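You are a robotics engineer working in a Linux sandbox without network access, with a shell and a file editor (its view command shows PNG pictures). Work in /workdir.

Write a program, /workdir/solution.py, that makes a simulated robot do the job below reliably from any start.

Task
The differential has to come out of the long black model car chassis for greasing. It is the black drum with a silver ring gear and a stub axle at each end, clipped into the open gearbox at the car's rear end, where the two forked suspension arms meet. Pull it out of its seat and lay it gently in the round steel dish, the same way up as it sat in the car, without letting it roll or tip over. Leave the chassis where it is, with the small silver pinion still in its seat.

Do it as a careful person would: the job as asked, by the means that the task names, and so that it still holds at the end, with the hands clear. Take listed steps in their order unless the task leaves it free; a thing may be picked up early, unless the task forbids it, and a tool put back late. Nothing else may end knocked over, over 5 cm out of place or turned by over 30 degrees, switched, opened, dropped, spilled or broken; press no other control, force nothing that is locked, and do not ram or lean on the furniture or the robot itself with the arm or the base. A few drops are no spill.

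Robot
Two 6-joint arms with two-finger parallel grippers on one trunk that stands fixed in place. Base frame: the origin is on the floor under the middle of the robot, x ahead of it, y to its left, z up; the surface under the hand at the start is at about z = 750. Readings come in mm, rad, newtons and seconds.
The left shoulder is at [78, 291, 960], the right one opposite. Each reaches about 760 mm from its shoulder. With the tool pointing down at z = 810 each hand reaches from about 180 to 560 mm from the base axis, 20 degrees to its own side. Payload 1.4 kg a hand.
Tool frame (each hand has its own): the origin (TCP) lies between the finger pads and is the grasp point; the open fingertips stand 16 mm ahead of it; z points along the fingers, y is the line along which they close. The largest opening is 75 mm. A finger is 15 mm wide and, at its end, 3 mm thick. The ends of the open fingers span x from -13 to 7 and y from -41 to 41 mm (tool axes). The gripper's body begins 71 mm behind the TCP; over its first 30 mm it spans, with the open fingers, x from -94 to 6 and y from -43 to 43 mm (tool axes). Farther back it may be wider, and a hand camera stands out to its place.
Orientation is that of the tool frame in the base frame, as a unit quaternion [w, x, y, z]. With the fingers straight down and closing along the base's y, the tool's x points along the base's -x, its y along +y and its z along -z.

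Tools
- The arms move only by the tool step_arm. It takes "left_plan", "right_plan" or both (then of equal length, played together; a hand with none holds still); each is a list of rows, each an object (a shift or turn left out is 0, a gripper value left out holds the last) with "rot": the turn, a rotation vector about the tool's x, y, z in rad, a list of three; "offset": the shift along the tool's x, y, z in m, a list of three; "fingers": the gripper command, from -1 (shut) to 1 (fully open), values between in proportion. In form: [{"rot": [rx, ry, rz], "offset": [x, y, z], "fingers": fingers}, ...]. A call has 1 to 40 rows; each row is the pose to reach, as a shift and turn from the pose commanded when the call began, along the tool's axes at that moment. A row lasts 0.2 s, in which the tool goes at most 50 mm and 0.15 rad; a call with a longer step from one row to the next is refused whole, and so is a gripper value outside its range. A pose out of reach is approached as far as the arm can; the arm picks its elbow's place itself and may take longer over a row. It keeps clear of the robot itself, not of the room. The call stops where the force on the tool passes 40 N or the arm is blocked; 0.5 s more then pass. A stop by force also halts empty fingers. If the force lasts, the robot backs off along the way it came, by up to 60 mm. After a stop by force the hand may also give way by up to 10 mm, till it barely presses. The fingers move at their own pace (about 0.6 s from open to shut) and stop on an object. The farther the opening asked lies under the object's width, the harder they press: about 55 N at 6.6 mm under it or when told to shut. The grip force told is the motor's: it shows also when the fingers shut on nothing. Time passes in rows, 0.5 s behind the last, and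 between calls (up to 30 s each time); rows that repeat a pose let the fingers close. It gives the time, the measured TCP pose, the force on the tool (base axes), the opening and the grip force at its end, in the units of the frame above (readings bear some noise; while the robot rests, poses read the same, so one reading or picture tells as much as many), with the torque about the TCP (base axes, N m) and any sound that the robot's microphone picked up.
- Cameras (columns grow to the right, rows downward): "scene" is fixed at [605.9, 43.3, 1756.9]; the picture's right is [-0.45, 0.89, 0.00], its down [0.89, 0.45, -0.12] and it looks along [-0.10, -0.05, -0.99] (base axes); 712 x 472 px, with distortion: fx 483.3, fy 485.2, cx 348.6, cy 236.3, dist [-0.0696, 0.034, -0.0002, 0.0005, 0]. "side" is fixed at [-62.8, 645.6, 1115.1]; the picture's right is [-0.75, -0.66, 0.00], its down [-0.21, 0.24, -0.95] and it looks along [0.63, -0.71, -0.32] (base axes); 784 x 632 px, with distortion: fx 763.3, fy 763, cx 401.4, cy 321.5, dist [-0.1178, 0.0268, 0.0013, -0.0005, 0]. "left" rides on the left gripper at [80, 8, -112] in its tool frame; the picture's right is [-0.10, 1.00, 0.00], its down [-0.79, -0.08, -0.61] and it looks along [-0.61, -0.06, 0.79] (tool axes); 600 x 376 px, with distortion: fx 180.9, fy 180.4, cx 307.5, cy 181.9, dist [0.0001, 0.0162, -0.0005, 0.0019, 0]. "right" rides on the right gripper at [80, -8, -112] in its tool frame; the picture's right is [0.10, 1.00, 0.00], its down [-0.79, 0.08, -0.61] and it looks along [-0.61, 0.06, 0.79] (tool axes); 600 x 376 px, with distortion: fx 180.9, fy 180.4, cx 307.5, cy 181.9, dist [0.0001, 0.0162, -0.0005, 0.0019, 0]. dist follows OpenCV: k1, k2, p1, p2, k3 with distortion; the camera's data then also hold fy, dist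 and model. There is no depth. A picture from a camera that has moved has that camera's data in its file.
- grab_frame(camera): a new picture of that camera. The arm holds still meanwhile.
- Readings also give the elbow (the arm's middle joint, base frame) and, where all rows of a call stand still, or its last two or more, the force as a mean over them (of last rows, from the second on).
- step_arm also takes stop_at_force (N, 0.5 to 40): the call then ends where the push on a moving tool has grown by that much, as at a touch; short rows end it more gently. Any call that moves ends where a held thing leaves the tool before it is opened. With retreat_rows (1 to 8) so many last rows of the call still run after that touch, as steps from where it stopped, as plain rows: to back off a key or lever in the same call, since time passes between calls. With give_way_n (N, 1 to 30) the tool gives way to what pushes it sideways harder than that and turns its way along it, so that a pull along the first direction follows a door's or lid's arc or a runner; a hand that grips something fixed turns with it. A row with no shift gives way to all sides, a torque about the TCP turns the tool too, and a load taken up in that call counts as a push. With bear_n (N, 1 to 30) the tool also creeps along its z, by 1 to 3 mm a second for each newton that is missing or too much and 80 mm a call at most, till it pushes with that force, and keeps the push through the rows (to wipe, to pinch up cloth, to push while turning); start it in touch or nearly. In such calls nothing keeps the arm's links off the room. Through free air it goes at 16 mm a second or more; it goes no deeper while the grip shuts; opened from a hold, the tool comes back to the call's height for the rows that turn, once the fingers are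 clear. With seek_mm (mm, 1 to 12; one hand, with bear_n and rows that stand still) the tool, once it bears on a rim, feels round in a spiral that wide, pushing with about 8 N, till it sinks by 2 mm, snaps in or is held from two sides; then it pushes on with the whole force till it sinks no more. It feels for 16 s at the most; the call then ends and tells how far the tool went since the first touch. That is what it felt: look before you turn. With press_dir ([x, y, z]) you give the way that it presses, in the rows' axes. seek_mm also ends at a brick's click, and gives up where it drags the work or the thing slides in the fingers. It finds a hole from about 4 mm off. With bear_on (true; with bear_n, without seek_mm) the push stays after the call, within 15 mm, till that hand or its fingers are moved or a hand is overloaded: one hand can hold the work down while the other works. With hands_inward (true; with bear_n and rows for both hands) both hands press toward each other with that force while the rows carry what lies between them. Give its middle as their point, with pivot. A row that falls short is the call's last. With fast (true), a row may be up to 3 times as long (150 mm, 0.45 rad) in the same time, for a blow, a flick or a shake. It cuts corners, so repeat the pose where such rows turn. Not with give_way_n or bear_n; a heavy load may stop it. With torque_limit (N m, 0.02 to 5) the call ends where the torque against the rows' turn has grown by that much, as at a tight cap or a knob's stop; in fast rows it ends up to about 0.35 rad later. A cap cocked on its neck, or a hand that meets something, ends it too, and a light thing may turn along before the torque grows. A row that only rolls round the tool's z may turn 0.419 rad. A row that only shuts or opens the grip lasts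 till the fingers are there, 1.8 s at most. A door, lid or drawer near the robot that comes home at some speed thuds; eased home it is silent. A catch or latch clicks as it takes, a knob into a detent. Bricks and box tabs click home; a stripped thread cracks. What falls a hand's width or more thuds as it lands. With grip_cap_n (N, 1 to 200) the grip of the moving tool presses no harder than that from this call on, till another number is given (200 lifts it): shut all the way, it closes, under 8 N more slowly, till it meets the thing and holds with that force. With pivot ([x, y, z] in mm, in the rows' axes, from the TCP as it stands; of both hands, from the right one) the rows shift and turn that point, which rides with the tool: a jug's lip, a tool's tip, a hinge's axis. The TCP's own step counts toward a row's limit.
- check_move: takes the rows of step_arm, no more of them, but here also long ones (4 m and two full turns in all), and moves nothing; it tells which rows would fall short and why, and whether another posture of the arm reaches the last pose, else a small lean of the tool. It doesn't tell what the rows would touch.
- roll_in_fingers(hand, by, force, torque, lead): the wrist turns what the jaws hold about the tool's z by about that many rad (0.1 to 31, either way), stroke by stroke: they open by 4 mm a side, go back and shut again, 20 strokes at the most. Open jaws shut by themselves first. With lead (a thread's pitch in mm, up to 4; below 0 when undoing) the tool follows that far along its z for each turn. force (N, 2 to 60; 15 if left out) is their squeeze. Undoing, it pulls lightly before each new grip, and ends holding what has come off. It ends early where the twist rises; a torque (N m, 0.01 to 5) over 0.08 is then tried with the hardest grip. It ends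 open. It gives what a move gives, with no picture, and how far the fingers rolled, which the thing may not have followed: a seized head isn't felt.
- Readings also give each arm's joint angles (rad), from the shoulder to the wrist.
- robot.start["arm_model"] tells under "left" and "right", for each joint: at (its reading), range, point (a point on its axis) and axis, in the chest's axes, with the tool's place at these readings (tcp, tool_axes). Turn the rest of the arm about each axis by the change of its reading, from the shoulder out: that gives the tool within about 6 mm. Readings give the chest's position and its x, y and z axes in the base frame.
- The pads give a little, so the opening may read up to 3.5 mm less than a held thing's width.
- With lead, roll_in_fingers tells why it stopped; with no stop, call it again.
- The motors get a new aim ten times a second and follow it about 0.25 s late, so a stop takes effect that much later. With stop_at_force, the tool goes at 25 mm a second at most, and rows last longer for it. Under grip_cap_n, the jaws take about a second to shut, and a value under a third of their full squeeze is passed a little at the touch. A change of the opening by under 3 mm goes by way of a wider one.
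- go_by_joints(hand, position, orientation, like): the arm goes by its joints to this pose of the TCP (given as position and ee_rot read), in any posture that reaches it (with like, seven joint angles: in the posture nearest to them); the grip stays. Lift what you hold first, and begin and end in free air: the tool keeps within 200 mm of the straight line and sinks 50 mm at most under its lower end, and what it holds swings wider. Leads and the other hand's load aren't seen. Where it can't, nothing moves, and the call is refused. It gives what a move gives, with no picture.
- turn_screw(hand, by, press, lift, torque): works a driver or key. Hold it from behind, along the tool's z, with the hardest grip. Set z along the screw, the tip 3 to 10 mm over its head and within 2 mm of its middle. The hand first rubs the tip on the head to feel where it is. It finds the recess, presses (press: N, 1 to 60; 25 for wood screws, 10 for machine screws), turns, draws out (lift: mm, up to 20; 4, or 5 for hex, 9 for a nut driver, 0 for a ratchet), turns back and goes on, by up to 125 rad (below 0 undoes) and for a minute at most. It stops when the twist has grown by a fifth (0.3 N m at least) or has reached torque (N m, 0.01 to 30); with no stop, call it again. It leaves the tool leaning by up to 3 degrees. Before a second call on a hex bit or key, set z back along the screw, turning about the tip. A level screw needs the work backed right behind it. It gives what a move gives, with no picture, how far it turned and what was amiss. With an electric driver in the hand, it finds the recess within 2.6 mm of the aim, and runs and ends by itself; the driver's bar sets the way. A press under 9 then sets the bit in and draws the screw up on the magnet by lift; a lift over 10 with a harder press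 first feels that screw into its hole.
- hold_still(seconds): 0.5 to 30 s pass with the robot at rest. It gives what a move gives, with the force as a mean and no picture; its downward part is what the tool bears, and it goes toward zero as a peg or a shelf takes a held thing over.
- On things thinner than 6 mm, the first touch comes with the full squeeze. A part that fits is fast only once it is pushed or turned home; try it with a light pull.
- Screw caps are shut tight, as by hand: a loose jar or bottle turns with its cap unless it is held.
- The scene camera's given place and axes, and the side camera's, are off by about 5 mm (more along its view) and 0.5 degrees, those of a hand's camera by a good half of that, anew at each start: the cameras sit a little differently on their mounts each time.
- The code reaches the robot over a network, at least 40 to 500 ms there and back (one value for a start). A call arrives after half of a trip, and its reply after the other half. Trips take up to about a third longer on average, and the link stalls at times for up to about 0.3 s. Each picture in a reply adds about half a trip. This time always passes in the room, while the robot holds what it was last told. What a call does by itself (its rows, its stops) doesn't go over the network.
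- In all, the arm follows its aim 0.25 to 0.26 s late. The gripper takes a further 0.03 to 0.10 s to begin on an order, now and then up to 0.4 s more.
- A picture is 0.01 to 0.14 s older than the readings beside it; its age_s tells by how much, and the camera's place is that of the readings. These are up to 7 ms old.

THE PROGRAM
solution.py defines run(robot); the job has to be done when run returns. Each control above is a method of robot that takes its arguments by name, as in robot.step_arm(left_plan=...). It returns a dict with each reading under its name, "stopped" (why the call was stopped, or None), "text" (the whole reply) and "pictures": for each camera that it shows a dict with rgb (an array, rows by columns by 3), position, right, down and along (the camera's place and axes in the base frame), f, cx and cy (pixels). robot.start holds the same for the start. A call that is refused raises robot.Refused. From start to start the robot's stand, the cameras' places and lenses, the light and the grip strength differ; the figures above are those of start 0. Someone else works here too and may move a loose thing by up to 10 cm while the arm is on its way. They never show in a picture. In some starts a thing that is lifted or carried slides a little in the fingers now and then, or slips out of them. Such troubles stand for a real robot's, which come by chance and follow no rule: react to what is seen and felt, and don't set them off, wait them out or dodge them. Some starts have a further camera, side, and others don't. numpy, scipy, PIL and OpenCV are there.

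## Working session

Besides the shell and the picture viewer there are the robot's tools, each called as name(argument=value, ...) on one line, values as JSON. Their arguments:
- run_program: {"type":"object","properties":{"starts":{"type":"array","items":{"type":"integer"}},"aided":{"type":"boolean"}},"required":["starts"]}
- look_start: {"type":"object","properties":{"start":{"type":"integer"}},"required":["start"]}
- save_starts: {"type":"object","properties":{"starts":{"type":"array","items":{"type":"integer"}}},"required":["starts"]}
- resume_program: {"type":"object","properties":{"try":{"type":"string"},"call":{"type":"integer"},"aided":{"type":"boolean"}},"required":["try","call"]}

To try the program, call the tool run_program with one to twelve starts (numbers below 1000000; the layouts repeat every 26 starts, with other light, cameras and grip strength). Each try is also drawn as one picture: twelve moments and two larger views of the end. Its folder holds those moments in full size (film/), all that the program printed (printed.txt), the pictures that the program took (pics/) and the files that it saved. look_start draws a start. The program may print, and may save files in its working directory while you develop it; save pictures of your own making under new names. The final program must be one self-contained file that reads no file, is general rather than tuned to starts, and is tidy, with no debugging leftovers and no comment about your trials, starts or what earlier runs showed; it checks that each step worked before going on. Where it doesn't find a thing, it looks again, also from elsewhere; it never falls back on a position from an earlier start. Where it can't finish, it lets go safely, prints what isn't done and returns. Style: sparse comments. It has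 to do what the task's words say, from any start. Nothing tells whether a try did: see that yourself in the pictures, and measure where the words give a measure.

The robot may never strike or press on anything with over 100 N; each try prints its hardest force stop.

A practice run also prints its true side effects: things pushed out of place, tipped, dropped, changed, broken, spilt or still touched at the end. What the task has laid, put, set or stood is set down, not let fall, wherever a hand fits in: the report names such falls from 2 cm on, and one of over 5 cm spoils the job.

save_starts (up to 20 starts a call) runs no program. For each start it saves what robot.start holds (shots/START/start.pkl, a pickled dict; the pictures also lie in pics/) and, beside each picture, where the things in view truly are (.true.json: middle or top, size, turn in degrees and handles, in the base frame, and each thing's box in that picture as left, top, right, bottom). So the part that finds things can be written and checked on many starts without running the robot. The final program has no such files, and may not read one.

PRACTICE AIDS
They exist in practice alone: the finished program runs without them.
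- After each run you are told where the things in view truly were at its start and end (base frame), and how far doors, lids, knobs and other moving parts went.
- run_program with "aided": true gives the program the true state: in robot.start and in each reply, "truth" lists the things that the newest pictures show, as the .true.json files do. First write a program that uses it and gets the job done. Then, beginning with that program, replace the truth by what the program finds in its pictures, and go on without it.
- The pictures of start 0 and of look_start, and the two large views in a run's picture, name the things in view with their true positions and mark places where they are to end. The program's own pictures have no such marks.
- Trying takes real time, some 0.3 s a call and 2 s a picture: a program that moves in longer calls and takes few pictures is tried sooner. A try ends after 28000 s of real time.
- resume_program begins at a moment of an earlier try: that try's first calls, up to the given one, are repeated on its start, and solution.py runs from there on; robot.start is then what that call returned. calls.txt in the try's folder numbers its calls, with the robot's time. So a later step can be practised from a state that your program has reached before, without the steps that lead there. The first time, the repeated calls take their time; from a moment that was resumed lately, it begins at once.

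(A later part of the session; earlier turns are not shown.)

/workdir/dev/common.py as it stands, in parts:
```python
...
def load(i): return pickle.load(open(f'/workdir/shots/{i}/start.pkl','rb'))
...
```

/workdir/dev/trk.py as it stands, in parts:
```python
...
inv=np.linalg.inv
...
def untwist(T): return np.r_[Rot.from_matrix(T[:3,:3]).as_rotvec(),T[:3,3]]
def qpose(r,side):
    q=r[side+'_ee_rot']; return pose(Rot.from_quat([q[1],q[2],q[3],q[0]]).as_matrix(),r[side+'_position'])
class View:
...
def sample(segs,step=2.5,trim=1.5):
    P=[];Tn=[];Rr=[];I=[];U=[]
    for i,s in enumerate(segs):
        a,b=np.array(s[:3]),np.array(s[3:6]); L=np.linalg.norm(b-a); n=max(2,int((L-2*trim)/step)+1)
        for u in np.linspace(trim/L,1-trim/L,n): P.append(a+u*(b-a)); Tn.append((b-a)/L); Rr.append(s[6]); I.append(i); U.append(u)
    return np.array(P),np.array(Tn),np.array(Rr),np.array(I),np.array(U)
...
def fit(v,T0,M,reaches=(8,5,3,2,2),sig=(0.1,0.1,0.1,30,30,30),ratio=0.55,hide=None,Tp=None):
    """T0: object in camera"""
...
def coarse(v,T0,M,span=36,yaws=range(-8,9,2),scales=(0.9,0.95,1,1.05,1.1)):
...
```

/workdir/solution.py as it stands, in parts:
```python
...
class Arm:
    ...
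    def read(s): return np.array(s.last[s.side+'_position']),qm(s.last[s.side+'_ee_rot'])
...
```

```bash
cd /workdir; cat > dev/proto1.py <<'E'
import pickle
LOG=[]
DOWN=np.array([[-1.,0,0],[0,1,0],[0,0,-1]])
def R(ax,deg): return Rot.from_euler(ax,deg,degrees=True).as_matrix()
def fingers(gap,side):
    out=[]
    for k,sg in ((0,-1),(1,1)):
        for a,b,n in zip(V[k][:-1],V[k][1:],(16,8,2,3,16) if k==0 else (16,3,2,8,16)):
            u=(np.arange(n)+1)/(n+1); out.append((a+u[:,None]*(b-a)+[0,sg*gap/2,0],np.tile((b-a)/np.linalg.norm(b-a),(n,1))))
    P=np.vstack([o[0] for o in out]); t=np.vstack([o[1] for o in out])
    if side=='right': P=P*[1,-1,1]; t=-t*[1,-1,1]
    return P,t,np.zeros(len(P))
def fmt(T): return np.round(untwist(T)*([57.3]*3+[1]*3),1).tolist()
class Arm:
    def __init__(s,robot,side):
        s.r=robot; s.side=side; s.last=robot.start; s.cmd=qpose(robot.start,side)
        s.nominal=inv(s.cmd)@View(robot.start['pictures'][side]).T; s.mount=s.nominal
    @property
    def pose(s): return qpose(s.last,s.side)
    @property
    def gap(s): return s.last[s.side+'_finger_gap']
    def go(s,T,step=30,gap=None,hold=1,**kw):
        x=untwist(inv(s.cmd)@T)
        n=min(40-hold,int(max(1,np.ceil(np.linalg.norm(x[3:])/step),np.ceil(np.linalg.norm(x[:3])/0.12))))
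        rows=[dict(offset=(x[3:]*min(1,(i+1)/n)/1000).tolist(),rot=(x[:3]*min(1,(i+1)/n)).tolist()) for i in range(n+hold)]
        if gap is not None:
            for r in rows: r['fingers']=float(np.clip(gap/37.5-1,-1,1))
        L=s.last=s.r.step_arm(**{s.side+'_plan':rows},**kw)
        s.cmd=T.copy()
        print(' ',s.side,'t',L['clock'],'at',L[s.side+'_position'],'err',np.round(s.pose[:3,3]-T[:3,3],1),'F',L[s.side+'_ft_force'],'gap',s.gap,L[s.side+'_grip_force'],L['stopped'],[l for l in L['text'].split('\n') if 'reach' in l or 'sound' in l or 'heard' in l])
        LOG.append(dict(kind='move',side=s.side,cmd=T.copy(),reply={k:v for k,v in L.items() if k!='pictures'}))
        if L['stopped'] or 'out of reach' in L['text']: s.cmd=s.pose
    def toward(s,T,**kw):
        P=s.pose; s.go(pose(T[:3,:3]@P[:3,:3].T@s.cmd[:3,:3],s.cmd[:3,3]+T[:3,3]-P[:3,3]),**kw)
    def look(s,tag,cam=None):
        r=s.r.grab_frame(camera=cam or s.side); LOG.append(dict(kind='pic',tag=tag,cam=cam or s.side,reply=r,arm=s.last,mount=s.mount))
        v=View(r['pictures'][cam or s.side])
        if cam is None: v.tool=v.T@inv(s.nominal); v.T=v.tool@s.mount
        return v
    def calibrate(s):
        v=s.look('cal'); M=fingers(s.gap,s.side)
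        T,info=fit(v,inv(s.nominal),M,reaches=(8,5,3,2),sig=(.005,.005,.005,2.5,2.5,2.5),ratio=0.7)
        s.mount=inv(T); print('calibration',info['inl'].mean(),fmt(inv(s.nominal)@s.mount))
    def see(s,car,tag,first=False):
        v=s.look(tag); Tp=inv(v.T)@car
        T=coarse(v,Tp,CAR) if first else Tp
        T,info=fit(v,T,CAR,reaches=(6,4,3,2) if first else (4,3,2),sig=(.1,.1,.1,30,30,30) if first else (.02,.02,.02,5,5,5))
        LOG[-1]['T']=T
        s.rel=inv(s.mount@T)
        return v.T@T,info['inl'].sum()
def T_(st,name): return [t for t in st['truth'] if t['name']==name][0]
def tell(r):
    print('   TRUTH',[(t['name'][:8],t['centre'],t.get('yaw'),t.get('tilt'),t.get('foot_top_z'),t.get('now')) for t in r['truth'] if t['name'] in('model car chassis','differential','crown gear','pinion in its bearings')])
def run(robot):
    try: job(robot)
    finally: pickle.dump(LOG,open('log.pkl','wb'))
def job(robot):
    car=pose(p=T_(robot.start,'differential')['centre'])
    L=Arm(robot,'left'); Rr=Arm(robot,'right')
    Rr.go(pose(R('z',-60)@DOWN,[270,-200,870])); Rr.calibrate()
    Rr.go(Rr.cmd,gap=37,hold=4); Rr.look('cal0')
    L.go(pose(R('z',70)@DOWN,[290,330,860])); L.calibrate()
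    L.go(L.cmd,gap=37,hold=4); L.look('cal0')
    G=pose(R('y',-20)@DOWN)@pose(p=[-1,0,-13])
    L.go(car@pose(p=[0,0,75])@G,gap=71)
    first=True
    for h,n in ((50,1),(35,1),(25,2),(17,3),(11,1),(6,1),(2,1),(0,2)):
        for i in range(n):
            car,k=L.see(car,'h%d'%h,first); first=False
            print('seen',k,'off',fmt(L.rel@inv(G)))
            L.toward(car@pose(p=[0,0,h])@G,step=4 if h<20 else 15)
    car,k=L.see(car,'down'); print('seen',k,'off',fmt(L.rel@inv(G))); tell(L.last); L.look('down','side')
    L.go(L.cmd,gap=0,hold=5); car,k=L.see(car,'shut'); print('seen',k,'off',fmt(L.rel@inv(G))); tell(L.last)
    for i in range(10):
        L.go(pose(p=[0,0,3])@L.cmd,step=2); car,k=L.see(car,'up'); print('seen',k,'off',fmt(L.rel@inv(G))); tell(LOG[-1]['reply'])
    L.look('up','side')
E
cat > dev/mk1.py <<'E'
import numpy as np,sys
s=open('/workdir/dev/trk.py').read()
s+='V=np.array(%r)\nCAR=sample(np.array(%r))\n'%(np.load('/workdir/dev/fingers.npy').round(2).tolist(),np.load('/workdir/dev/S1.npy').round(2).tolist())
for f in sys.argv[1:]: s+=open('/workdir/dev/'+f).read()
open('/workdir/solution.py','w').write(s)
E
python3 dev/mk1.py proto1.py
```

```text
(no output)
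```

run_program(starts=[0], aided=true)

```text
start 0: the program ran to its end; ended at 66 s after 58 calls; force stops 0; side effects: crown gear is still touched; picture: runs/005_start0/film.png
truly, at the start (base frame, mm): model car chassis middle [642.0, 70.0, 766.0], turned -90.0 degrees; steel parts dish middle [330.0, 250.0, 760.0], turned -90.0 degrees; right suspension arm middle [452.0, 22.0, 779.0], turned to -0.0 degrees (shut 0.0, open 22.0); steel washer middle [327.0, 276.0, 755.0], turned -50.0 degrees; steel washer middle [348.0, 272.0, 755.0], turned -90.0 degrees; differential middle [456.0, 72.0, 782.0], turned -90.0 degrees; crown gear middle [456.0, 75.0, 782.0], turned to -0.0 degrees (shut 0.0, open 360.0); left suspension arm middle [453.0, 117.0, 777.0], turned to -0.0 degrees (shut 0.0, open 22.0); pinion shaft middle [481.0, 71.0, 782.0], turned to -0.0 degrees (shut 0.0, open 360.0); pinion in its bearings middle [482.0, 71.0, 782.0], turned -90.0 degrees; drive shaft middle [528.0, -290.0, 753.0], turned -94.0 degrees; drive shaft middle [550.0, -290.0, 753.0], turned -84.0 degrees; hub carrier middle [468.0, -364.0, 766.0], turned -70.0 degrees; 2 mm black hex key middle [600.0, 175.0, 751.0], turned -102.0 degrees; small screwdriver middle [535.0, 414.0, 758.0], turned 7.0 degrees; hub carrier middle [467.0, -411.0, 766.0], turned -120.0 degrees
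truly, at the end (base frame, mm): model car chassis middle [630.0, 76.0, 770.0], turned -90.0 degrees; steel parts dish middle [330.0, 250.0, 760.0], turned -90.0 degrees; differential middle [444.0, 78.0, 788.0], turned -90.0 degrees; crown gear middle [444.0, 81.0, 788.0], turned to -2.1 degrees (shut 0.0, open 360.0); pinion shaft middle [469.0, 77.0, 788.0], turned to -6.3 degrees (shut 0.0, open 360.0); pinion in its bearings middle [470.0, 77.0, 788.0], turned -90.0 degrees; left suspension arm middle [441.0, 123.0, 785.0], turned to -0.0 degrees (shut 0.0, open 22.0); right suspension arm middle [439.0, 27.0, 784.0], turned to -0.0 degrees (shut 0.0, open 22.0); 2 mm black hex key middle [600.0, 175.0, 751.0], turned -102.0 degrees; steel washer middle [348.0, 272.0, 755.0], turned -90.0 degrees; steel washer middle [327.0, 276.0, 755.0], turned -50.0 degrees; hub carrier middle [468.0, -364.0, 766.0], turned -70.0 degrees; drive shaft middle [528.0, -290.0, 753.0], turned -94.0 degrees; hub carrier middle [467.0, -411.0, 766.0], turned -120.0 degrees; drive cup middle [704.0, 232.0, 756.0], turned 47.0 degrees; drive shaft middle [550.0, -290.0, 753.0], turned -84.0 degrees
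truly, parts that move: right suspension arm turns from 0 (shut) to 22 (open) degrees: -0 at the start, -0 to -0 on the way, -0 at the end; crown gear turns from 0 (shut) to 360 (open) degrees: -0 at the start, -2.6 to -0 on the way, -2.1 at the end; left suspension arm turns from 0 (shut) to 22 (open) degrees: -0 at the start, -0 to -0 on the way, -0 at the end; pinion shaft turns from 0 (shut) to 360 (open) degrees: -0 at the start, -7.9 to -0 on the way, -6.3 at the end; shock absorber rod slides from 0 (shut) to 11 (open) mm: -0 at the start, -0 to -0 on the way, -0 at the end
[-0.7  0.5 -8.9] F [-0.5, 1.0, -3.2] gap 61.2 55.3 None []
seen 185 off [0.1, 0.8, -0.2, 0.4, 1.1, -0.5]
   TRUTH [('model ca', [639.0, 71.0, 766.0], -90.0, 0, [750.0, 783.0], None), ('differen', [453.0, 73.0, 782.0], -90.0, 1, [776.0, 788.0], None), ('crown ge', [453.0, 76.0, 782.0], None, None, None, -0.8), ('pinion i', [479.0, 72.0, 782.0], -90.0, 0, [777.0, 788.0], None)]
  left t 56.4 at [447.0, 66.1, 803.9] err [ -2.6   1.2 -11.4] F [0.9, -0.1, -4.5] gap 61.2 54.9 None []
seen 187 off [0.0, 1.2, -0.2, 0.5, 1.1, -0.6]
   TRUTH [('model ca', [637.0, 73.0, 766.0], -90.0, 1, [749.0, 784.0], None), ('differen', [451.0, 74.0, 782.0], -90.0, 1, [776.0, 789.0], None), ('crown ge', [451.0, 77.0, 783.0], None, None, None, -1.3), ('pinion i', [477.0, 73.0, 782.0], -90.0, 1, [777.0, 788.0], None)]
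  left t 58.6 at [444.3, 67.7, 804.1] err [ -5.3   2.8 -14.2] F [0.6, 0.5, -4.9] gap 61.2 54.3 None []
seen 185 off [0.0, 1.9, -0.2, 0.4, 1.1, -0.5]
   TRUTH [('model ca', [634.0, 74.0, 767.0], -90.0, 1, [749.0, 785.0], None), ('differen', [448.0, 76.0, 783.0], -90.0, 1, [777.0, 789.0], None), ('crown ge', [448.0, 79.0, 783.0], None, None, None, -2.0), ('pinion i', [474.0, 75.0, 783.0], -90.0, 1, [777.0, 788.0], None)]
  left t 60.7 at [442.6, 69.0, 805.2] err [ -7.    4.1 -16.1] F [-0.7, 1.1, -5.5] gap 61.2 54.6 None []
seen 192 off [0.0, 2.3, -0.2, 0.7, 1.1, -0.7]
   TRUTH [('model ca', [632.0, 75.0, 767.0], -90.0, 2, [748.0, 786.0], None), ('differen', [446.0, 77.0, 784.0], -90.0, 2, [777.0, 790.0], None), ('crown ge', [446.0, 80.0, 784.0], None, None, None, -2.4), ('pinion i', [472.0, 76.0, 784.0], -90.0, 2, [778.0, 789.0], None)]
  left t 62.7 at [441.0, 69.6, 806.3] err [ -8.6   4.7 -18. ] F [1.8, -1.1, -5.6] gap 61.2 54.4 None []
seen 202 off [-0.0, 2.4, -0.2, 1.1, 1.1, -1.0]
   TRUTH [('model ca', [630.0, 76.0, 768.0], -90.0, 2, [748.0, 788.0], None), ('differen', [444.0, 78.0, 785.0], -90.0, 2, [778.0, 791.0], None), ('crown ge', [444.0, 81.0, 785.0], None, None, None, -2.6), ('pinion i', [470.0, 77.0, 785.0], -90.0, 2, [779.0, 790.0], None)]
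  left t 64.9 at [441.1, 69.8, 809.5] err [ -8.5   4.9 -17.8] F [1.2, -0.3, -5.5] gap 61.2 54.8 None []
seen 197 off [-0.0, 1.9, -0.2, 1.1, 1.2, -1.0]
   TRUTH [('model ca', [630.0, 76.0, 770.0], -90.0, 2, [748.0, 792.0], None), ('differen', [444.0, 78.0, 788.0], -90.0, 2, [782.0, 794.0], None), ('crown ge', [444.0, 81.0, 788.0], None, None, None, -2.1), ('pinion i', [470.0, 77.0, 788.0], -90.0, 2, [782.0, 793.0], None)]
```

```bash
cd /workdir; ls; ls dev runs; cat dev/common.py; cat dev/trk.py
```

```text
dev
pics
runs
shots
solution.py
start0
dev:
S0.npy
S1.npy
a.png
b.png
ba0.pkl
ba0.py
ba1.py
ba2.py
c.png
common.py
explore_base.py
fingers.npy
kin.py
mk1.py
model0.py
proto1.py
trk.py
views1.pkl

runs:
002_start0
003_start0
003_start1
003_start2
003_start3
004_start2
005_start0
import pickle, json, glob, numpy as np, cv2
from PIL import Image
def load(i): return pickle.load(open(f'/workdir/shots/{i}/start.pkl','rb'))
def truth(i):
    d={}
    for f in sorted(glob.glob(f'/workdir/shots/{i}/pics/*.true.json')):
        for t in json.load(open(f))['things']:
            d.setdefault((t['name'],tuple(t['centre'])),t)
    return list(d.values())
def get(ts,n): return [t for t in ts if t['name']==n]
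def sheet(ims,cols,name):
    h=max(i.shape[0] for i in ims); w=max(i.shape[1] for i in ims)
    rows=(len(ims)+cols-1)//cols
    S=np.zeros((rows*h,cols*w,3),np.uint8)
    for k,i in enumerate(ims):
        if i.ndim==2: i=np.dstack([i]*3)
        S[k//cols*h:k//cols*h+i.shape[0],k%cols*w:k%cols*w+i.shape[1]]=i
    Image.fromarray(S).save(name)
def project(c,P):
    P=np.atleast_2d(np.asarray(P,float))-np.asarray(c['position'])
    z=P@np.asarray(c['along']); x=P@np.asarray(c['right'])/z; y=P@np.asarray(c['down'])/z
    k1,k2,p1,p2,k3=c['dist']; r=x*x+y*y; g=1+k1*r+k2*r*r+k3*r**3
    xd=x*g+2*p1*x*y+p2*(r+2*x*x); yd=y*g+p1*(r+2*y*y)+2*p2*x*y
    return np.stack([c['f']*xd+c['cx'],c['fy']*yd+c['cy']],-1)
def crop(im,uv,r,k,gamma=0.55):
    M=np.array([[k,0,(r-uv[0])*k],[0,k,(r-uv[1])*k]],float)
    o=cv2.warpAffine(im,M,(int(2*r*k),int(2*r*k)),flags=cv2.INTER_CUBIC)
    return (255*(o/255.)**gamma).astype(np.uint8)
def runlog(name): return pickle.load(open(glob.glob(f'/workdir/runs/{name}*/**/log.pkl',recursive=True)[0],'rb'))
def zoom(im,x0,y0,x1,y1,k,gamma=0.6,grid=20):
    M=np.array([[k,0,-x0*k],[0,k,-y0*k]],float)
    o=cv2.warpAffine(im,M,(int((x1-x0)*k),int((y1-y0)*k)),flags=cv2.INTER_CUBIC)
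    o=(255*(o/255.)**gamma).astype(np.uint8)
    if grid:
        for x in range(-(-x0//grid)*grid,x1,grid):
            cv2.line(o,(int((x-x0)*k),0),(int((x-x0)*k),8),(255,0,0),1); cv2.putText(o,str(x),(int((x-x0)*k)+2,20),0,0.4,(255,0,0),1)
        for y in range(-(-y0//grid)*grid,y1,grid):
            cv2.line(o,(0,int((y-y0)*k)),(8,int((y-y0)*k)),(255,0,0),1); cv2.putText(o,str(y),(10,int((y-y0)*k)+4),0,0.4,(255,0,0),1)
    return o
import numpy as np, cv2
from scipy.spatial.transform import Rotation as Rot
from scipy.ndimage import map_coordinates
def pose(Rm=None,p=(0,0,0)):
    T=np.eye(4); T[:3,3]=p
    if Rm is not None: T[:3,:3]=Rm
    return T
inv=np.linalg.inv
def ap(T,P): return np.asarray(P,float)@T[:3,:3].T+T[:3,3]
def twist(x): return pose(Rot.from_rotvec(x[:3]).as_matrix(),x[3:6])
def untwist(T): return np.r_[Rot.from_matrix(T[:3,:3]).as_rotvec(),T[:3,3]]
def qpose(r,side):
    q=r[side+'_ee_rot']; return pose(Rot.from_quat([q[1],q[2],q[3],q[0]]).as_matrix(),r[side+'_position'])
class View:
    def __init__(s,c):
        s.c=c; s.rgb=c['rgb']
        A=np.array([c['right'],c['down'],c['along']],float).T
        s.T=pose(Rot.from_matrix(A).as_matrix(),c['position'])
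        s.g=cv2.GaussianBlur(c['rgb'].astype(np.float32).mean(2),(0,0),0.6)
        s.f=c['f']; s.white=np.percentile(s.g,70)
    def px(s,P):
        c=s.c; z=np.maximum(P[...,2],1); x=P[...,0]/z; y=P[...,1]/z
        k1,k2,p1,p2,k3=c['dist']; r=x*x+y*y; g=1+k1*r+k2*r*r+k3*r**3
        return np.stack([c['f']*(x*g+2*p1*x*y+p2*(r+2*x*x))+c['cx'],c['fy']*(y*g+p1*(r+2*y*y)+2*p2*x*y)+c['cy']],-1)
    def at(s,uv,im=None):
        return map_coordinates(s.g if im is None else im,[uv[...,1],uv[...,0]],order=1,cval=np.nan)
def sample(segs,step=2.5,trim=1.5):
    P=[];Tn=[];Rr=[];I=[];U=[]
    for i,s in enumerate(segs):
        a,b=np.array(s[:3]),np.array(s[3:6]); L=np.linalg.norm(b-a); n=max(2,int((L-2*trim)/step)+1)
        for u in np.linspace(trim/L,1-trim/L,n): P.append(a+u*(b-a)); Tn.append((b-a)/L); Rr.append(s[6]); I.append(i); U.append(u)
    return np.array(P),np.array(Tn),np.array(Rr),np.array(I),np.array(U)
def edges(v,T,P,Tn,Rr):
    """image place and outward normal"""
    C=ap(T,P); uv=v.px(C); t=v.px(ap(T,P+Tn))-uv; t/=np.linalg.norm(t,axis=1,keepdims=True)+1e-9
    n=np.stack([t[:,1],-t[:,0]],1)
    side=np.cross(Tn@T[:3,:3].T,C); side/=np.linalg.norm(side,axis=1,keepdims=True)+1e-9
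    return v.px(C+side*Rr[:,None]),n
def search(v,uv,n,reach,ratio=0.55,hide=None):
    s=np.arange(-reach-2,reach+2.01,0.5)
    prof=v.at(uv[:,None]+n[:,None]*s[None,:,None])
    ok=~np.isnan(prof).any(1); prof=np.nan_to_num(prof)
    lo,hi=prof[:,:-8],prof[:,8:]; grad=prof[:,5:-3]-prof[:,3:-5]
    good=(lo<ratio*hi)&(hi>0.45*v.white)
    sc=np.where(good,grad,0)*np.exp(-0.5*(s[4:-4]/(1.0*reach))**2); k=sc.argmax(1); i=np.arange(len(uv))
    ok&=(sc[i,k]>0.08*v.white)&(k>0)&(k<sc.shape[1]-1)
    w=prof[i[:,None],k[:,None]+np.arange(9)]
    d=np.maximum(np.diff(w,axis=1),0)**2
    off=s[k+4]+(d*(np.arange(8)-3.5)*0.5).sum(1)/(d.sum(1)+1e-9)
    if hide is not None: ok&=np.nan_to_num(v.at(uv,hide),nan=1)<0.5
    return uv+n*off[:,None],ok
def fit(v,T0,M,reaches=(8,5,3,2,2),sig=(0.1,0.1,0.1,30,30,30),ratio=0.55,hide=None,Tp=None):
    """T0: object in camera"""
    Tp=T0 if Tp is None else Tp
    x=np.r_[untwist(inv(Tp)@T0),0.]; W=np.diag(1/np.r_[sig,0.3]**2)
    for reach in reaches:
        uv,n=edges(v,Tp@twist(x),*M[:3]); q,ok=search(v,uv,n,reach,ratio,hide)
        def res(x): return ((edges(v,Tp@twist(x),*M[:3])[0]-q)*n).sum(1)[ok]+x[6]
        r=res(x); E=np.diag([1e-4]*3+[1e-2]*4); J=np.stack([(res(x+e)-r)/e.sum() for e in E],1)
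        dx=np.zeros(7)
        for c in (reach*0.6,reach*0.3,reach*0.2,reach*0.2):
            w=1/(1+((r+J@dx)/c)**2)**2/0.7**2; H=J.T@(J*w[:,None])+W
            dx=-np.linalg.solve(H,J.T@(w*r)+W@x)
        x=x+dx
    r=res(x); full=np.full(len(uv),np.nan); full[ok]=r
    return Tp@twist(x),dict(r=full,q=q,n=n,ok=ok,bias=x[6],inl=np.abs(np.nan_to_num(full,nan=9))<0.8,cov=inv(H))
def coarse(v,T0,M,span=36,yaws=range(-8,9,2),scales=(0.9,0.95,1,1.05,1.1)):
    L=np.log(np.clip(cv2.GaussianBlur(v.g,(0,0),1.0),0.15*v.white,0.7*v.white))
    L=cv2.copyMakeBorder(L,*[span+400]*4,cv2.BORDER_REPLICATE); best=(-1e9,)
    for yw in yaws:
        for sc in scales:
            T=T0@twist([0,0,np.radians(yw),0,0,0]); T[:3,3]*=sc
            uv,n=edges(v,T,*[m[::2] for m in M[:3]]); S=np.zeros((2*span+1,)*2,np.float32)
            keep=(np.abs(uv-[300,188])<600).all(1)&(np.abs(uv[:,1]-188)<500)
            for sg in (1,-1):
                for a,b in np.round(uv+sg*1.5*n).astype(int)[keep]+400: S+=sg*L[b:b+2*span+1,a:a+2*span+1]
            _,m,_,at=cv2.minMaxLoc(S)
            if m>best[0]: best=(m,T,np.array(at)-span)
    _,T,d=best; T=T.copy(); T[:2,3]+=d*T[2,3]/v.f
    return T
def draw(v,T,M,info=None,box=(150,10,470,270),k=3):
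    x0,y0,x1,y1=box
    o=cv2.warpAffine(v.rgb,np.array([[k,0,-x0*k],[0,k,-y0*k]],float),((x1-x0)*k,(y1-y0)*k),flags=cv2.INTER_CUBIC)
    o=(255*(o/255.)**0.6).astype(np.uint8); uv,n=edges(v,T,*M[:3])
    for i,p in enumerate(uv):
        col=(0,255,0) if info is None or info['inl'][i] else (255,0,0)
        if abs(p).max()<2000: cv2.circle(o,tuple(int(a*16) for a in (p-[x0,y0])*k),20,col,-1,cv2.LINE_AA,4)
    return o
```

```bash
cd /workdir; cat dev/proto1.py; cat dev/mk1.py; cat dev/kin.py; cat runs/005_start0/printed.txt; ls runs/005_start0 runs/005_start0/pics
```

```text
import pickle
LOG=[]
DOWN=np.array([[-1.,0,0],[0,1,0],[0,0,-1]])
def R(ax,deg): return Rot.from_euler(ax,deg,degrees=True).as_matrix()
def fingers(gap,side):
    out=[]
    for k,sg in ((0,-1),(1,1)):
        for a,b,n in zip(V[k][:-1],V[k][1:],(16,8,2,3,16) if k==0 else (16,3,2,8,16)):
            u=(np.arange(n)+1)/(n+1); out.append((a+u[:,None]*(b-a)+[0,sg*gap/2,0],np.tile((b-a)/np.linalg.norm(b-a),(n,1))))
    P=np.vstack([o[0] for o in out]); t=np.vstack([o[1] for o in out])
    if side=='right': P=P*[1,-1,1]; t=-t*[1,-1,1]
    return P,t,np.zeros(len(P))
def fmt(T): return np.round(untwist(T)*([57.3]*3+[1]*3),1).tolist()
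class Arm:
    def __init__(s,robot,side):
        s.r=robot; s.side=side; s.last=robot.start; s.cmd=qpose(robot.start,side)
        s.nominal=inv(s.cmd)@View(robot.start['pictures'][side]).T; s.mount=s.nominal
    @property
    def pose(s): return qpose(s.last,s.side)
    @property
    def gap(s): return s.last[s.side+'_finger_gap']
    def go(s,T,step=30,gap=None,hold=1,**kw):
        x=untwist(inv(s.cmd)@T)
        n=min(40-hold,int(max(1,np.ceil(np.linalg.norm(x[3:])/step),np.ceil(np.linalg.norm(x[:3])/0.12))))
        rows=[dict(offset=(x[3:]*min(1,(i+1)/n)/1000).tolist(),rot=(x[:3]*min(1,(i+1)/n)).tolist()) for i in range(n+hold)]
        if gap is not None:
            for r in rows: r['fingers']=float(np.clip(gap/37.5-1,-1,1))
        L=s.last=s.r.step_arm(**{s.side+'_plan':rows},**kw)
        s.cmd=T.copy()
        print(' ',s.side,'t',L['clock'],'at',L[s.side+'_position'],'err',np.round(s.pose[:3,3]-T[:3,3],1),'F',L[s.side+'_ft_force'],'gap',s.gap,L[s.side+'_grip_force'],L['stopped'],[l for l in L['text'].split('\n') if 'reach' in l or 'sound' in l or 'heard' in l])
        LOG.append(dict(kind='move',side=s.side,cmd=T.copy(),reply={k:v for k,v in L.items() if k!='pictures'}))
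        if L['stopped'] or 'out of reach' in L['text']: s.cmd=s.pose
    def toward(s,T,**kw):
        P=s.pose; s.go(pose(T[:3,:3]@P[:3,:3].T@s.cmd[:3,:3],s.cmd[:3,3]+T[:3,3]-P[:3,3]),**kw)
    def look(s,tag,cam=None):
        r=s.r.grab_frame(camera=cam or s.side); LOG.append(dict(kind='pic',tag=tag,cam=cam or s.side,reply=r,arm=s.last,mount=s.mount))
        v=View(r['pictures'][cam or s.side])
        if cam is None: v.tool=v.T@inv(s.nominal); v.T=v.tool@s.mount
        return v
    def calibrate(s):
        v=s.look('cal'); M=fingers(s.gap,s.side)
        T,info=fit(v,inv(s.nominal),M,reaches=(8,5,3,2),sig=(.005,.005,.005,2.5,2.5,2.5),ratio=0.7)
        s.mount=inv(T); print('calibration',info['inl'].mean(),fmt(inv(s.nominal)@s.mount))
    def see(s,car,tag,first=False):
        v=s.look(tag); Tp=inv(v.T)@car
        T=coarse(v,Tp,CAR) if first else Tp
        T,info=fit(v,T,CAR,reaches=(6,4,3,2) if first else (4,3,2),sig=(.1,.1,.1,30,30,30) if first else (.02,.02,.02,5,5,5))
        LOG[-1]['T']=T
        s.rel=inv(s.mount@T)
        return v.T@T,info['inl'].sum()
def T_(st,name): return [t for t in st['truth'] if t['name']==name][0]
def tell(r):
    print('   TRUTH',[(t['name'][:8],t['centre'],t.get('yaw'),t.get('tilt'),t.get('foot_top_z'),t.get('now')) for t in r['truth'] if t['name'] in('model car chassis','differential','crown gear','pinion in its bearings')])
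def run(robot):
    try: job(robot)
    finally: pickle.dump(LOG,open('log.pkl','wb'))
def job(robot):
    car=pose(p=T_(robot.start,'differential')['centre'])
    L=Arm(robot,'left'); Rr=Arm(robot,'right')
    Rr.go(pose(R('z',-60)@DOWN,[270,-200,870])); Rr.calibrate()
    Rr.go(Rr.cmd,gap=37,hold=4); Rr.look('cal0')
    L.go(pose(R('z',70)@DOWN,[290,330,860])); L.calibrate()
    L.go(L.cmd,gap=37,hold=4); L.look('cal0')
    G=pose(R('y',-20)@DOWN)@pose(p=[-1,0,-13])
    L.go(car@pose(p=[0,0,75])@G,gap=71)
    first=True
    for h,n in ((50,1),(35,1),(25,2),(17,3),(11,1),(6,1),(2,1),(0,2)):
        for i in range(n):
            car,k=L.see(car,'h%d'%h,first); first=False
            print('seen',k,'off',fmt(L.rel@inv(G)))
            L.toward(car@pose(p=[0,0,h])@G,step=4 if h<20 else 15)
    car,k=L.see(car,'down'); print('seen',k,'off',fmt(L.rel@inv(G))); tell(L.last); L.look('down','side')
    L.go(L.cmd,gap=0,hold=5); car,k=L.see(car,'shut'); print('seen',k,'off',fmt(L.rel@inv(G))); tell(L.last)
    for i in range(10):
        L.go(pose(p=[0,0,3])@L.cmd,step=2); car,k=L.see(car,'up'); print('seen',k,'off',fmt(L.rel@inv(G))); tell(LOG[-1]['reply'])
    L.look('up','side')
import numpy as np,sys
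s=open('/workdir/dev/trk.py').read()
s+='V=np.array(%r)\nCAR=sample(np.array(%r))\n'%(np.load('/workdir/dev/fingers.npy').round(2).tolist(),np.load('/workdir/dev/S1.npy').round(2).tolist())
for f in sys.argv[1:]: s+=open('/workdir/dev/'+f).read()
open('/workdir/solution.py','w').write(s)
from common import *
from scipy.spatial.transform import Rotation as Rot
def fk(m,q):
    T=np.eye(4)
    for i in range(7):
        a=np.array(m['axis'][i],float)
        if not a.any(): continue
        a/=np.linalg.norm(a)
        Rm=Rot.from_rotvec(a*(q[i]-m['at'][i])).as_matrix(); p=np.array(m['point'][i])
        J=np.eye(4); J[:3,:3]=Rm; J[:3,3]=p-Rm@p; T=T@J
    E=np.eye(4); E[:3,:3]=np.array(m['tool_axes']).T; E[:3,3]=m['tcp']
    T=T@E; T[2,3]+=960; return T
def ik(m,p,Rm,q0=None):
    from scipy.optimize import least_squares
    def r(q):
        T=fk(m,q); return np.r_[T[:3,3]-p,200*Rot.from_matrix(T[:3,:3]@Rm.T).as_rotvec(),q[2]]
    s=least_squares(r,m['at'] if q0 is None else q0); return s.x,np.linalg.norm(s.fun)
DOWN=np.array([[-1.,0,0],[0,1,0],[0,0,-1]])
def R(ax,deg): return Rot.from_euler(ax,deg,degrees=True).as_matrix()
if __name__=='__main__':
    m=load(2)['arm_model']['left']
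    print(fk(m,[0.565, 1.208, 0.0, 0.49, 1.292, 1.574, 0.564]).round(2))
    for p in ([456,22,832],[456,72,832],[456,22,795]):
        for lean in (0,10,20,30):
            q,e=ik(m,np.array(p),R('y',-lean)@DOWN); print(p,lean,q.round(2),round(e,1))
    L=runlog('003_start2'); ims=[]
    for e in L:
        if e['tag'] in('v2','v3','v4','v5','r1','r2'): ims.append((255*(e['reply']['pictures'][e['cam']]['rgb']/255.)**.6).astype(np.uint8))
    sheet(ims,3,'a.png')
  right t 2.8 at [269.9, -198.5, 868.9] err [-0.1  1.5 -1.1] F [3.4, 2.1, -0.1] gap 74.9 0.0 None []
calibration 0.9888888888888889 [0.0, 0.0, -0.1, 1.7, 0.2, -0.5]
  right t 5.5 at [269.9, -198.8, 868.8] err [-0.1  1.2 -1.2] F [1.8, 1.8, 0.3] gap 37.1 0.0 None []
  left t 9.5 at [291.0, 330.5, 862.6] err [1.  0.5 2.6] F [-0.3, 0.5, 2.0] gap 74.9 0.1 None []
calibration 0.9888888888888889 [0.1, 0.2, 0.3, 2.0, 0.7, -4.2]
  left t 12.2 at [290.8, 330.3, 862.2] err [0.8 0.3 2.2] F [0.3, -1.3, 1.5] gap 37.1 0.0 None []
  left t 16.2 at [451.5, 72.8, 872.6] err [-1.   0.8  3. ] F [-4.3, 3.1, -0.3] gap 71.0 0.0 None []
seen 287 off [-0.1, 1.8, 1.8, -1.3, 8.3, 69.7]
  left t 18.4 at [454.4, 61.5, 856.5] err [ 0.3 -2.   6.9] F [0.0, -0.4, 2.1] gap 71.0 0.0 None []
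seen 296 off [-0.1, -0.3, 0.1, 2.9, -2.1, 53.0]
  left t 20.4 at [452.6, 64.1, 837.7] err [ 0.1 -1.5  6.4] F [0.8, 0.0, 1.5] gap 71.0 0.0 None []
seen 277 off [0.2, -0.2, -0.0, 0.8, -0.8, 34.2]
  left t 22.3 at [452.2, 65.1, 826.9] err [-0.4 -1.5  5.3] F [-0.7, -0.7, 1.5] gap 71.0 0.1 None []
seen 256 off [0.6, 0.4, -0.0, 0.2, -0.2, 23.3]
  left t 24.2 at [452.6, 66.0, 823.6] err [-0.3 -1.   0.6] F [-2.6, 1.6, 1.1] gap 71.0 0.2 None []
seen 232 off [0.6, 0.1, -0.3, 0.4, 0.7, 19.8]
  left t 26.1 at [453.0, 66.2, 822.7] err [ 0.  -0.2  2.9] F [0.0, 0.5, 1.2] gap 71.0 0.1 None []
seen 226 off [0.0, 0.2, -0.0, 1.1, 0.9, 19.5]
  left t 28.2 at [452.7, 65.3, 819.5] err [ 0.2 -0.1  2.2] F [0.1, -1.2, 0.8] gap 71.0 0.0 None []
seen 228 off [-0.2, -0.2, -0.0, 1.2, 1.0, 15.8]
  left t 30.1 at [451.8, 65.1, 819.5] err [0.1 0.4 1.1] F [3.4, -1.6, 0.2] gap 71.0 0.0 None []
seen 224 off [-0.2, 0.0, 0.3, 0.3, 1.3, 15.7]
  left t 32.1 at [450.7, 64.1, 816.5] err [-1.1  0.5  3.1] F [-4.8, 2.9, 0.6] gap 71.0 0.1 None []
seen 201 off [-0.1, 0.2, 0.1, -0.6, 0.7, 13.3]
  left t 34.3 at [451.3, 63.4, 808.3] err [-1.8  0.8  2.5] F [-3.0, 1.8, 0.7] gap 71.0 0.1 None []
seen 186 off [0.1, 0.5, 0.1, -0.4, 0.3, 5.4]
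  left t 36.2 at [454.9, 61.8, 807.5] err [ 1.4 -0.7  5. ] F [-2.8, 1.0, 1.9] gap 71.0 0.0 None []
seen 187 off [-0.5, -0.6, 0.1, 3.6, -1.9, 4.2]
  left t 38.3 at [452.7, 62.5, 803.4] err [ 2.  -1.5  5.7] F [-1.9, -0.2, 0.9] gap 71.0 0.1 None []
seen 186 off [-0.3, -0.4, 0.2, 1.8, -0.6, 0.3]
  left t 40.2 at [451.9, 63.2, 802.7] err [ 2.3 -1.7  5.4] F [-1.4, 1.8, 1.2] gap 71.0 0.1 None []
seen 188 off [-0.2, -0.3, -0.1, 1.3, 0.0, -0.6]
   TRUTH [('model ca', [642.0, 70.0, 766.0], -90.0, 0, [750.0, 782.0], None), ('differen', [456.0, 72.0, 782.0], -90.0, 0, [776.0, 788.0], None), ('crown ge', [456.0, 75.0, 782.0], None, None, None, -0.0), ('pinion i', [482.0, 71.0, 782.0], -90.0, 0, [776.0, 788.0], None)]
  left t 43.7 at [451.5, 63.7, 802.5] err [ 1.9 -1.2  5.2] F [-3.2, 3.0, 1.6] gap 61.2 54.4 None []
seen 200 off [0.0, -0.1, -0.2, 0.7, 1.1, -0.8]
   TRUTH [('model ca', [642.0, 70.0, 766.0], -90.0, 0, [750.0, 782.0], None), ('differen', [456.0, 72.0, 782.0], -90.0, 0, [776.0, 788.0], None), ('crown ge', [456.0, 74.0, 782.0], None, None, None, -0.1), ('pinion i', [482.0, 71.0, 782.0], -90.0, 0, [776.0, 788.0], None)]
  left t 45.7 at [451.4, 63.6, 802.7] err [ 1.8 -1.3  2.4] F [-3.6, 3.1, 0.9] gap 61.2 54.7 None []
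seen 201 off [0.0, -0.0, -0.2, 0.7, 1.1, -0.8]
   TRUTH [('model ca', [642.0, 70.0, 766.0], -90.0, 0, [750.0, 782.0], None), ('differen', [456.0, 72.0, 782.0], -90.0, 0, [776.0, 788.0], None), ('crown ge', [456.0, 74.0, 782.0], None, None, None, -0.1), ('pinion i', [482.0, 71.0, 782.0], -90.0, 0, [776.0, 788.0], None)]
  left t 47.9 at [451.1, 64.0, 802.9] err [ 1.5 -0.9 -0.4] F [1.3, -0.2, -0.6] gap 61.2 55.2 None []
seen 196 off [0.0, 0.1, -0.2, 0.6, 1.1, -0.7]
   TRUTH [('model ca', [641.0, 70.0, 766.0], -90.0, 0, [750.0, 782.0], None), ('differen', [455.0, 72.0, 782.0], -90.0, 0, [776.0, 788.0], None), ('crown ge', [455.0, 75.0, 782.0], None, None, None, -0.2), ('pinion i', [481.0, 71.0, 782.0], -90.0, 0, [776.0, 788.0], None)]
  left t 50.0 at [451.0, 64.0, 803.0] err [ 1.4 -0.9 -3.3] F [1.4, -0.5, -0.9] gap 61.2 55.1 None []
seen 192 off [0.0, 0.1, -0.2, 0.6, 1.1, -0.7]
   TRUTH [('model ca', [641.0, 70.0, 766.0], -90.0, 0, [750.0, 782.0], None), ('differen', [455.0, 72.0, 782.0], -90.0, 0, [776.0, 788.0], None), ('crown ge', [455.0, 75.0, 782.0], None, None, None, -0.2), ('pinion i', [481.0, 71.0, 782.0], -90.0, 0, [776.0, 788.0], None)]
  left t 52.1 at [450.8, 64.1, 803.2] err [ 1.2 -0.8 -6.1] F [2.5, -0.5, -4.0] gap 61.2 54.5 None []
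seen 193 off [0.0, 0.2, -0.2, 0.6, 1.1, -0.7]
   TRUTH [('model ca', [641.0, 70.0, 766.0], -90.0, 0, [750.0, 782.0], None), ('differen', [455.0, 72.0, 782.0], -90.0, 0, [776.0, 788.0], None), ('crown ge', [455.0, 75.0, 782.0], None, None, None, -0.3), ('pinion i', [481.0, 71.0, 782.0], -90.0, 0, [776.0, 788.0], None)]
  left t 54.2 at [448.9, 65.4, 803.4] err [-0.7  0.5 -8.9] F [-0.5, 1.0, -3.2] gap 61.2 55.3 None []
seen 185 off [0.1, 0.8, -0.2, 0.4, 1.1, -0.5]
   TRUTH [('model ca', [639.0, 71.0, 766.0], -90.0, 0, [750.0, 783.0], None), ('differen', [453.0, 73.0, 782.0], -90.0, 1, [776.0, 788.0], None), ('crown ge', [453.0, 76.0, 782.0], None, None, None, -0.8), ('pinion i', [479.0, 72.0, 782.0], -90.0, 0, [777.0, 788.0], None)]
  left t 56.4 at [447.0, 66.1, 803.9] err [ -2.6   1.2 -11.4] F [0.9, -0.1, -4.5] gap 61.2 54.9 None []
seen 187 off [0.0, 1.2, -0.2, 0.5, 1.1, -0.6]
   TRUTH [('model ca', [637.0, 73.0, 766.0], -90.0, 1, [749.0, 784.0], None), ('differen', [451.0, 74.0, 782.0], -90.0, 1, [776.0, 789.0], None), ('crown ge', [451.0, 77.0, 783.0], None, None, None, -1.3), ('pinion i', [477.0, 73.0, 782.0], -90.0, 1, [777.0, 788.0], None)]
  left t 58.6 at [444.3, 67.7, 804.1] err [ -5.3   2.8 -14.2] F [0.6, 0.5, -4.9] gap 61.2 54.3 None []
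seen 185 off [0.0, 1.9, -0.2, 0.4, 1.1, -0.5]
   TRUTH [('model ca', [634.0, 74.0, 767.0], -90.0, 1, [749.0, 785.0], None), ('differen', [448.0, 76.0, 783.0], -90.0, 1, [777.0, 789.0], None), ('crown ge', [448.0, 79.0, 783.0], None, None, None, -2.0), ('pinion i', [474.0, 75.0, 783.0], -90.0, 1, [777.0, 788.0], None)]
  left t 60.7 at [442.6, 69.0, 805.2] err [ -7.    4.1 -16.1] F [-0.7, 1.1, -5.5] gap 61.2 54.6 None []
seen 192 off [0.0, 2.3, -0.2, 0.7, 1.1, -0.7]
   TRUTH [('model ca', [632.0, 75.0, 767.0], -90.0, 2, [748.0, 786.0], None), ('differen', [446.0, 77.0, 784.0], -90.0, 2, [777.0, 790.0], None), ('crown ge', [446.0, 80.0, 784.0], None, None, None, -2.4), ('pinion i', [472.0, 76.0, 784.0], -90.0, 2, [778.0, 789.0], None)]
  left t 62.7 at [441.0, 69.6, 806.3] err [ -8.6   4.7 -18. ] F [1.8, -1.1, -5.6] gap 61.2 54.4 None []
seen 202 off [-0.0, 2.4, -0.2, 1.1, 1.1, -1.0]
   TRUTH [('model ca', [630.0, 76.0, 768.0], -90.0, 2, [748.0, 788.0], None), ('differen', [444.0, 78.0, 785.0], -90.0, 2, [778.0, 791.0], None), ('crown ge', [444.0, 81.0, 785.0], None, None, None, -2.6), ('pinion i', [470.0, 77.0, 785.0], -90.0, 2, [779.0, 790.0], None)]
  left t 64.9 at [441.1, 69.8, 809.5] err [ -8.5   4.9 -17.8] F [1.2, -0.3, -5.5] gap 61.2 54.8 None []
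seen 197 off [-0.0, 1.9, -0.2, 1.1, 1.2, -1.0]
   TRUTH [('model ca', [630.0, 76.0, 770.0], -90.0, 2, [748.0, 792.0], None), ('differen', [444.0, 78.0, 788.0], -90.0, 2, [782.0, 794.0], None), ('crown ge', [444.0, 81.0, 788.0], None, None, None, -2.1), ('pinion i', [470.0, 77.0, 788.0], -90.0, 2, [782.0, 793.0], None)]
runs/005_start0:
calls.txt
film
film.png
log.pkl
pics
printed.txt
solution.py

runs/005_start0/pics:
000_left.json
000_left.png
000_right.json
000_right.png
000_scene.json
000_scene.png
000_side.json
000_side.png
002_right.json
002_right.png
005_right.json
005_right.png
007_left.json
007_left.png
010_left.json
010_left.png
012_left.json
012_left.png
015_left.json
015_left.png
017_left.json
017_left.png
019_left.json
019_left.png
022_left.json
022_left.png
024_left.json
024_left.png
026_left.json
026_left.png
029_left.json
029_left.png
031_left.json
031_left.png
033_left.json
033_left.png
036_left.json
036_left.png
038_left.json
038_left.png
040_left.json
040_left.png
041_side.json
041_side.png
044_left.json
044_left.png
046_left.json
046_left.png
048_left.json
048_left.png
051_left.json
051_left.png
053_left.json
053_left.png
055_left.json
055_left.png
058_left.json
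058_left.png
060_left.json
060_left.png
062_left.json
062_left.png
065_left.json
065_left.png
067_left.json
067_left.png
068_side.json
068_side.png
```

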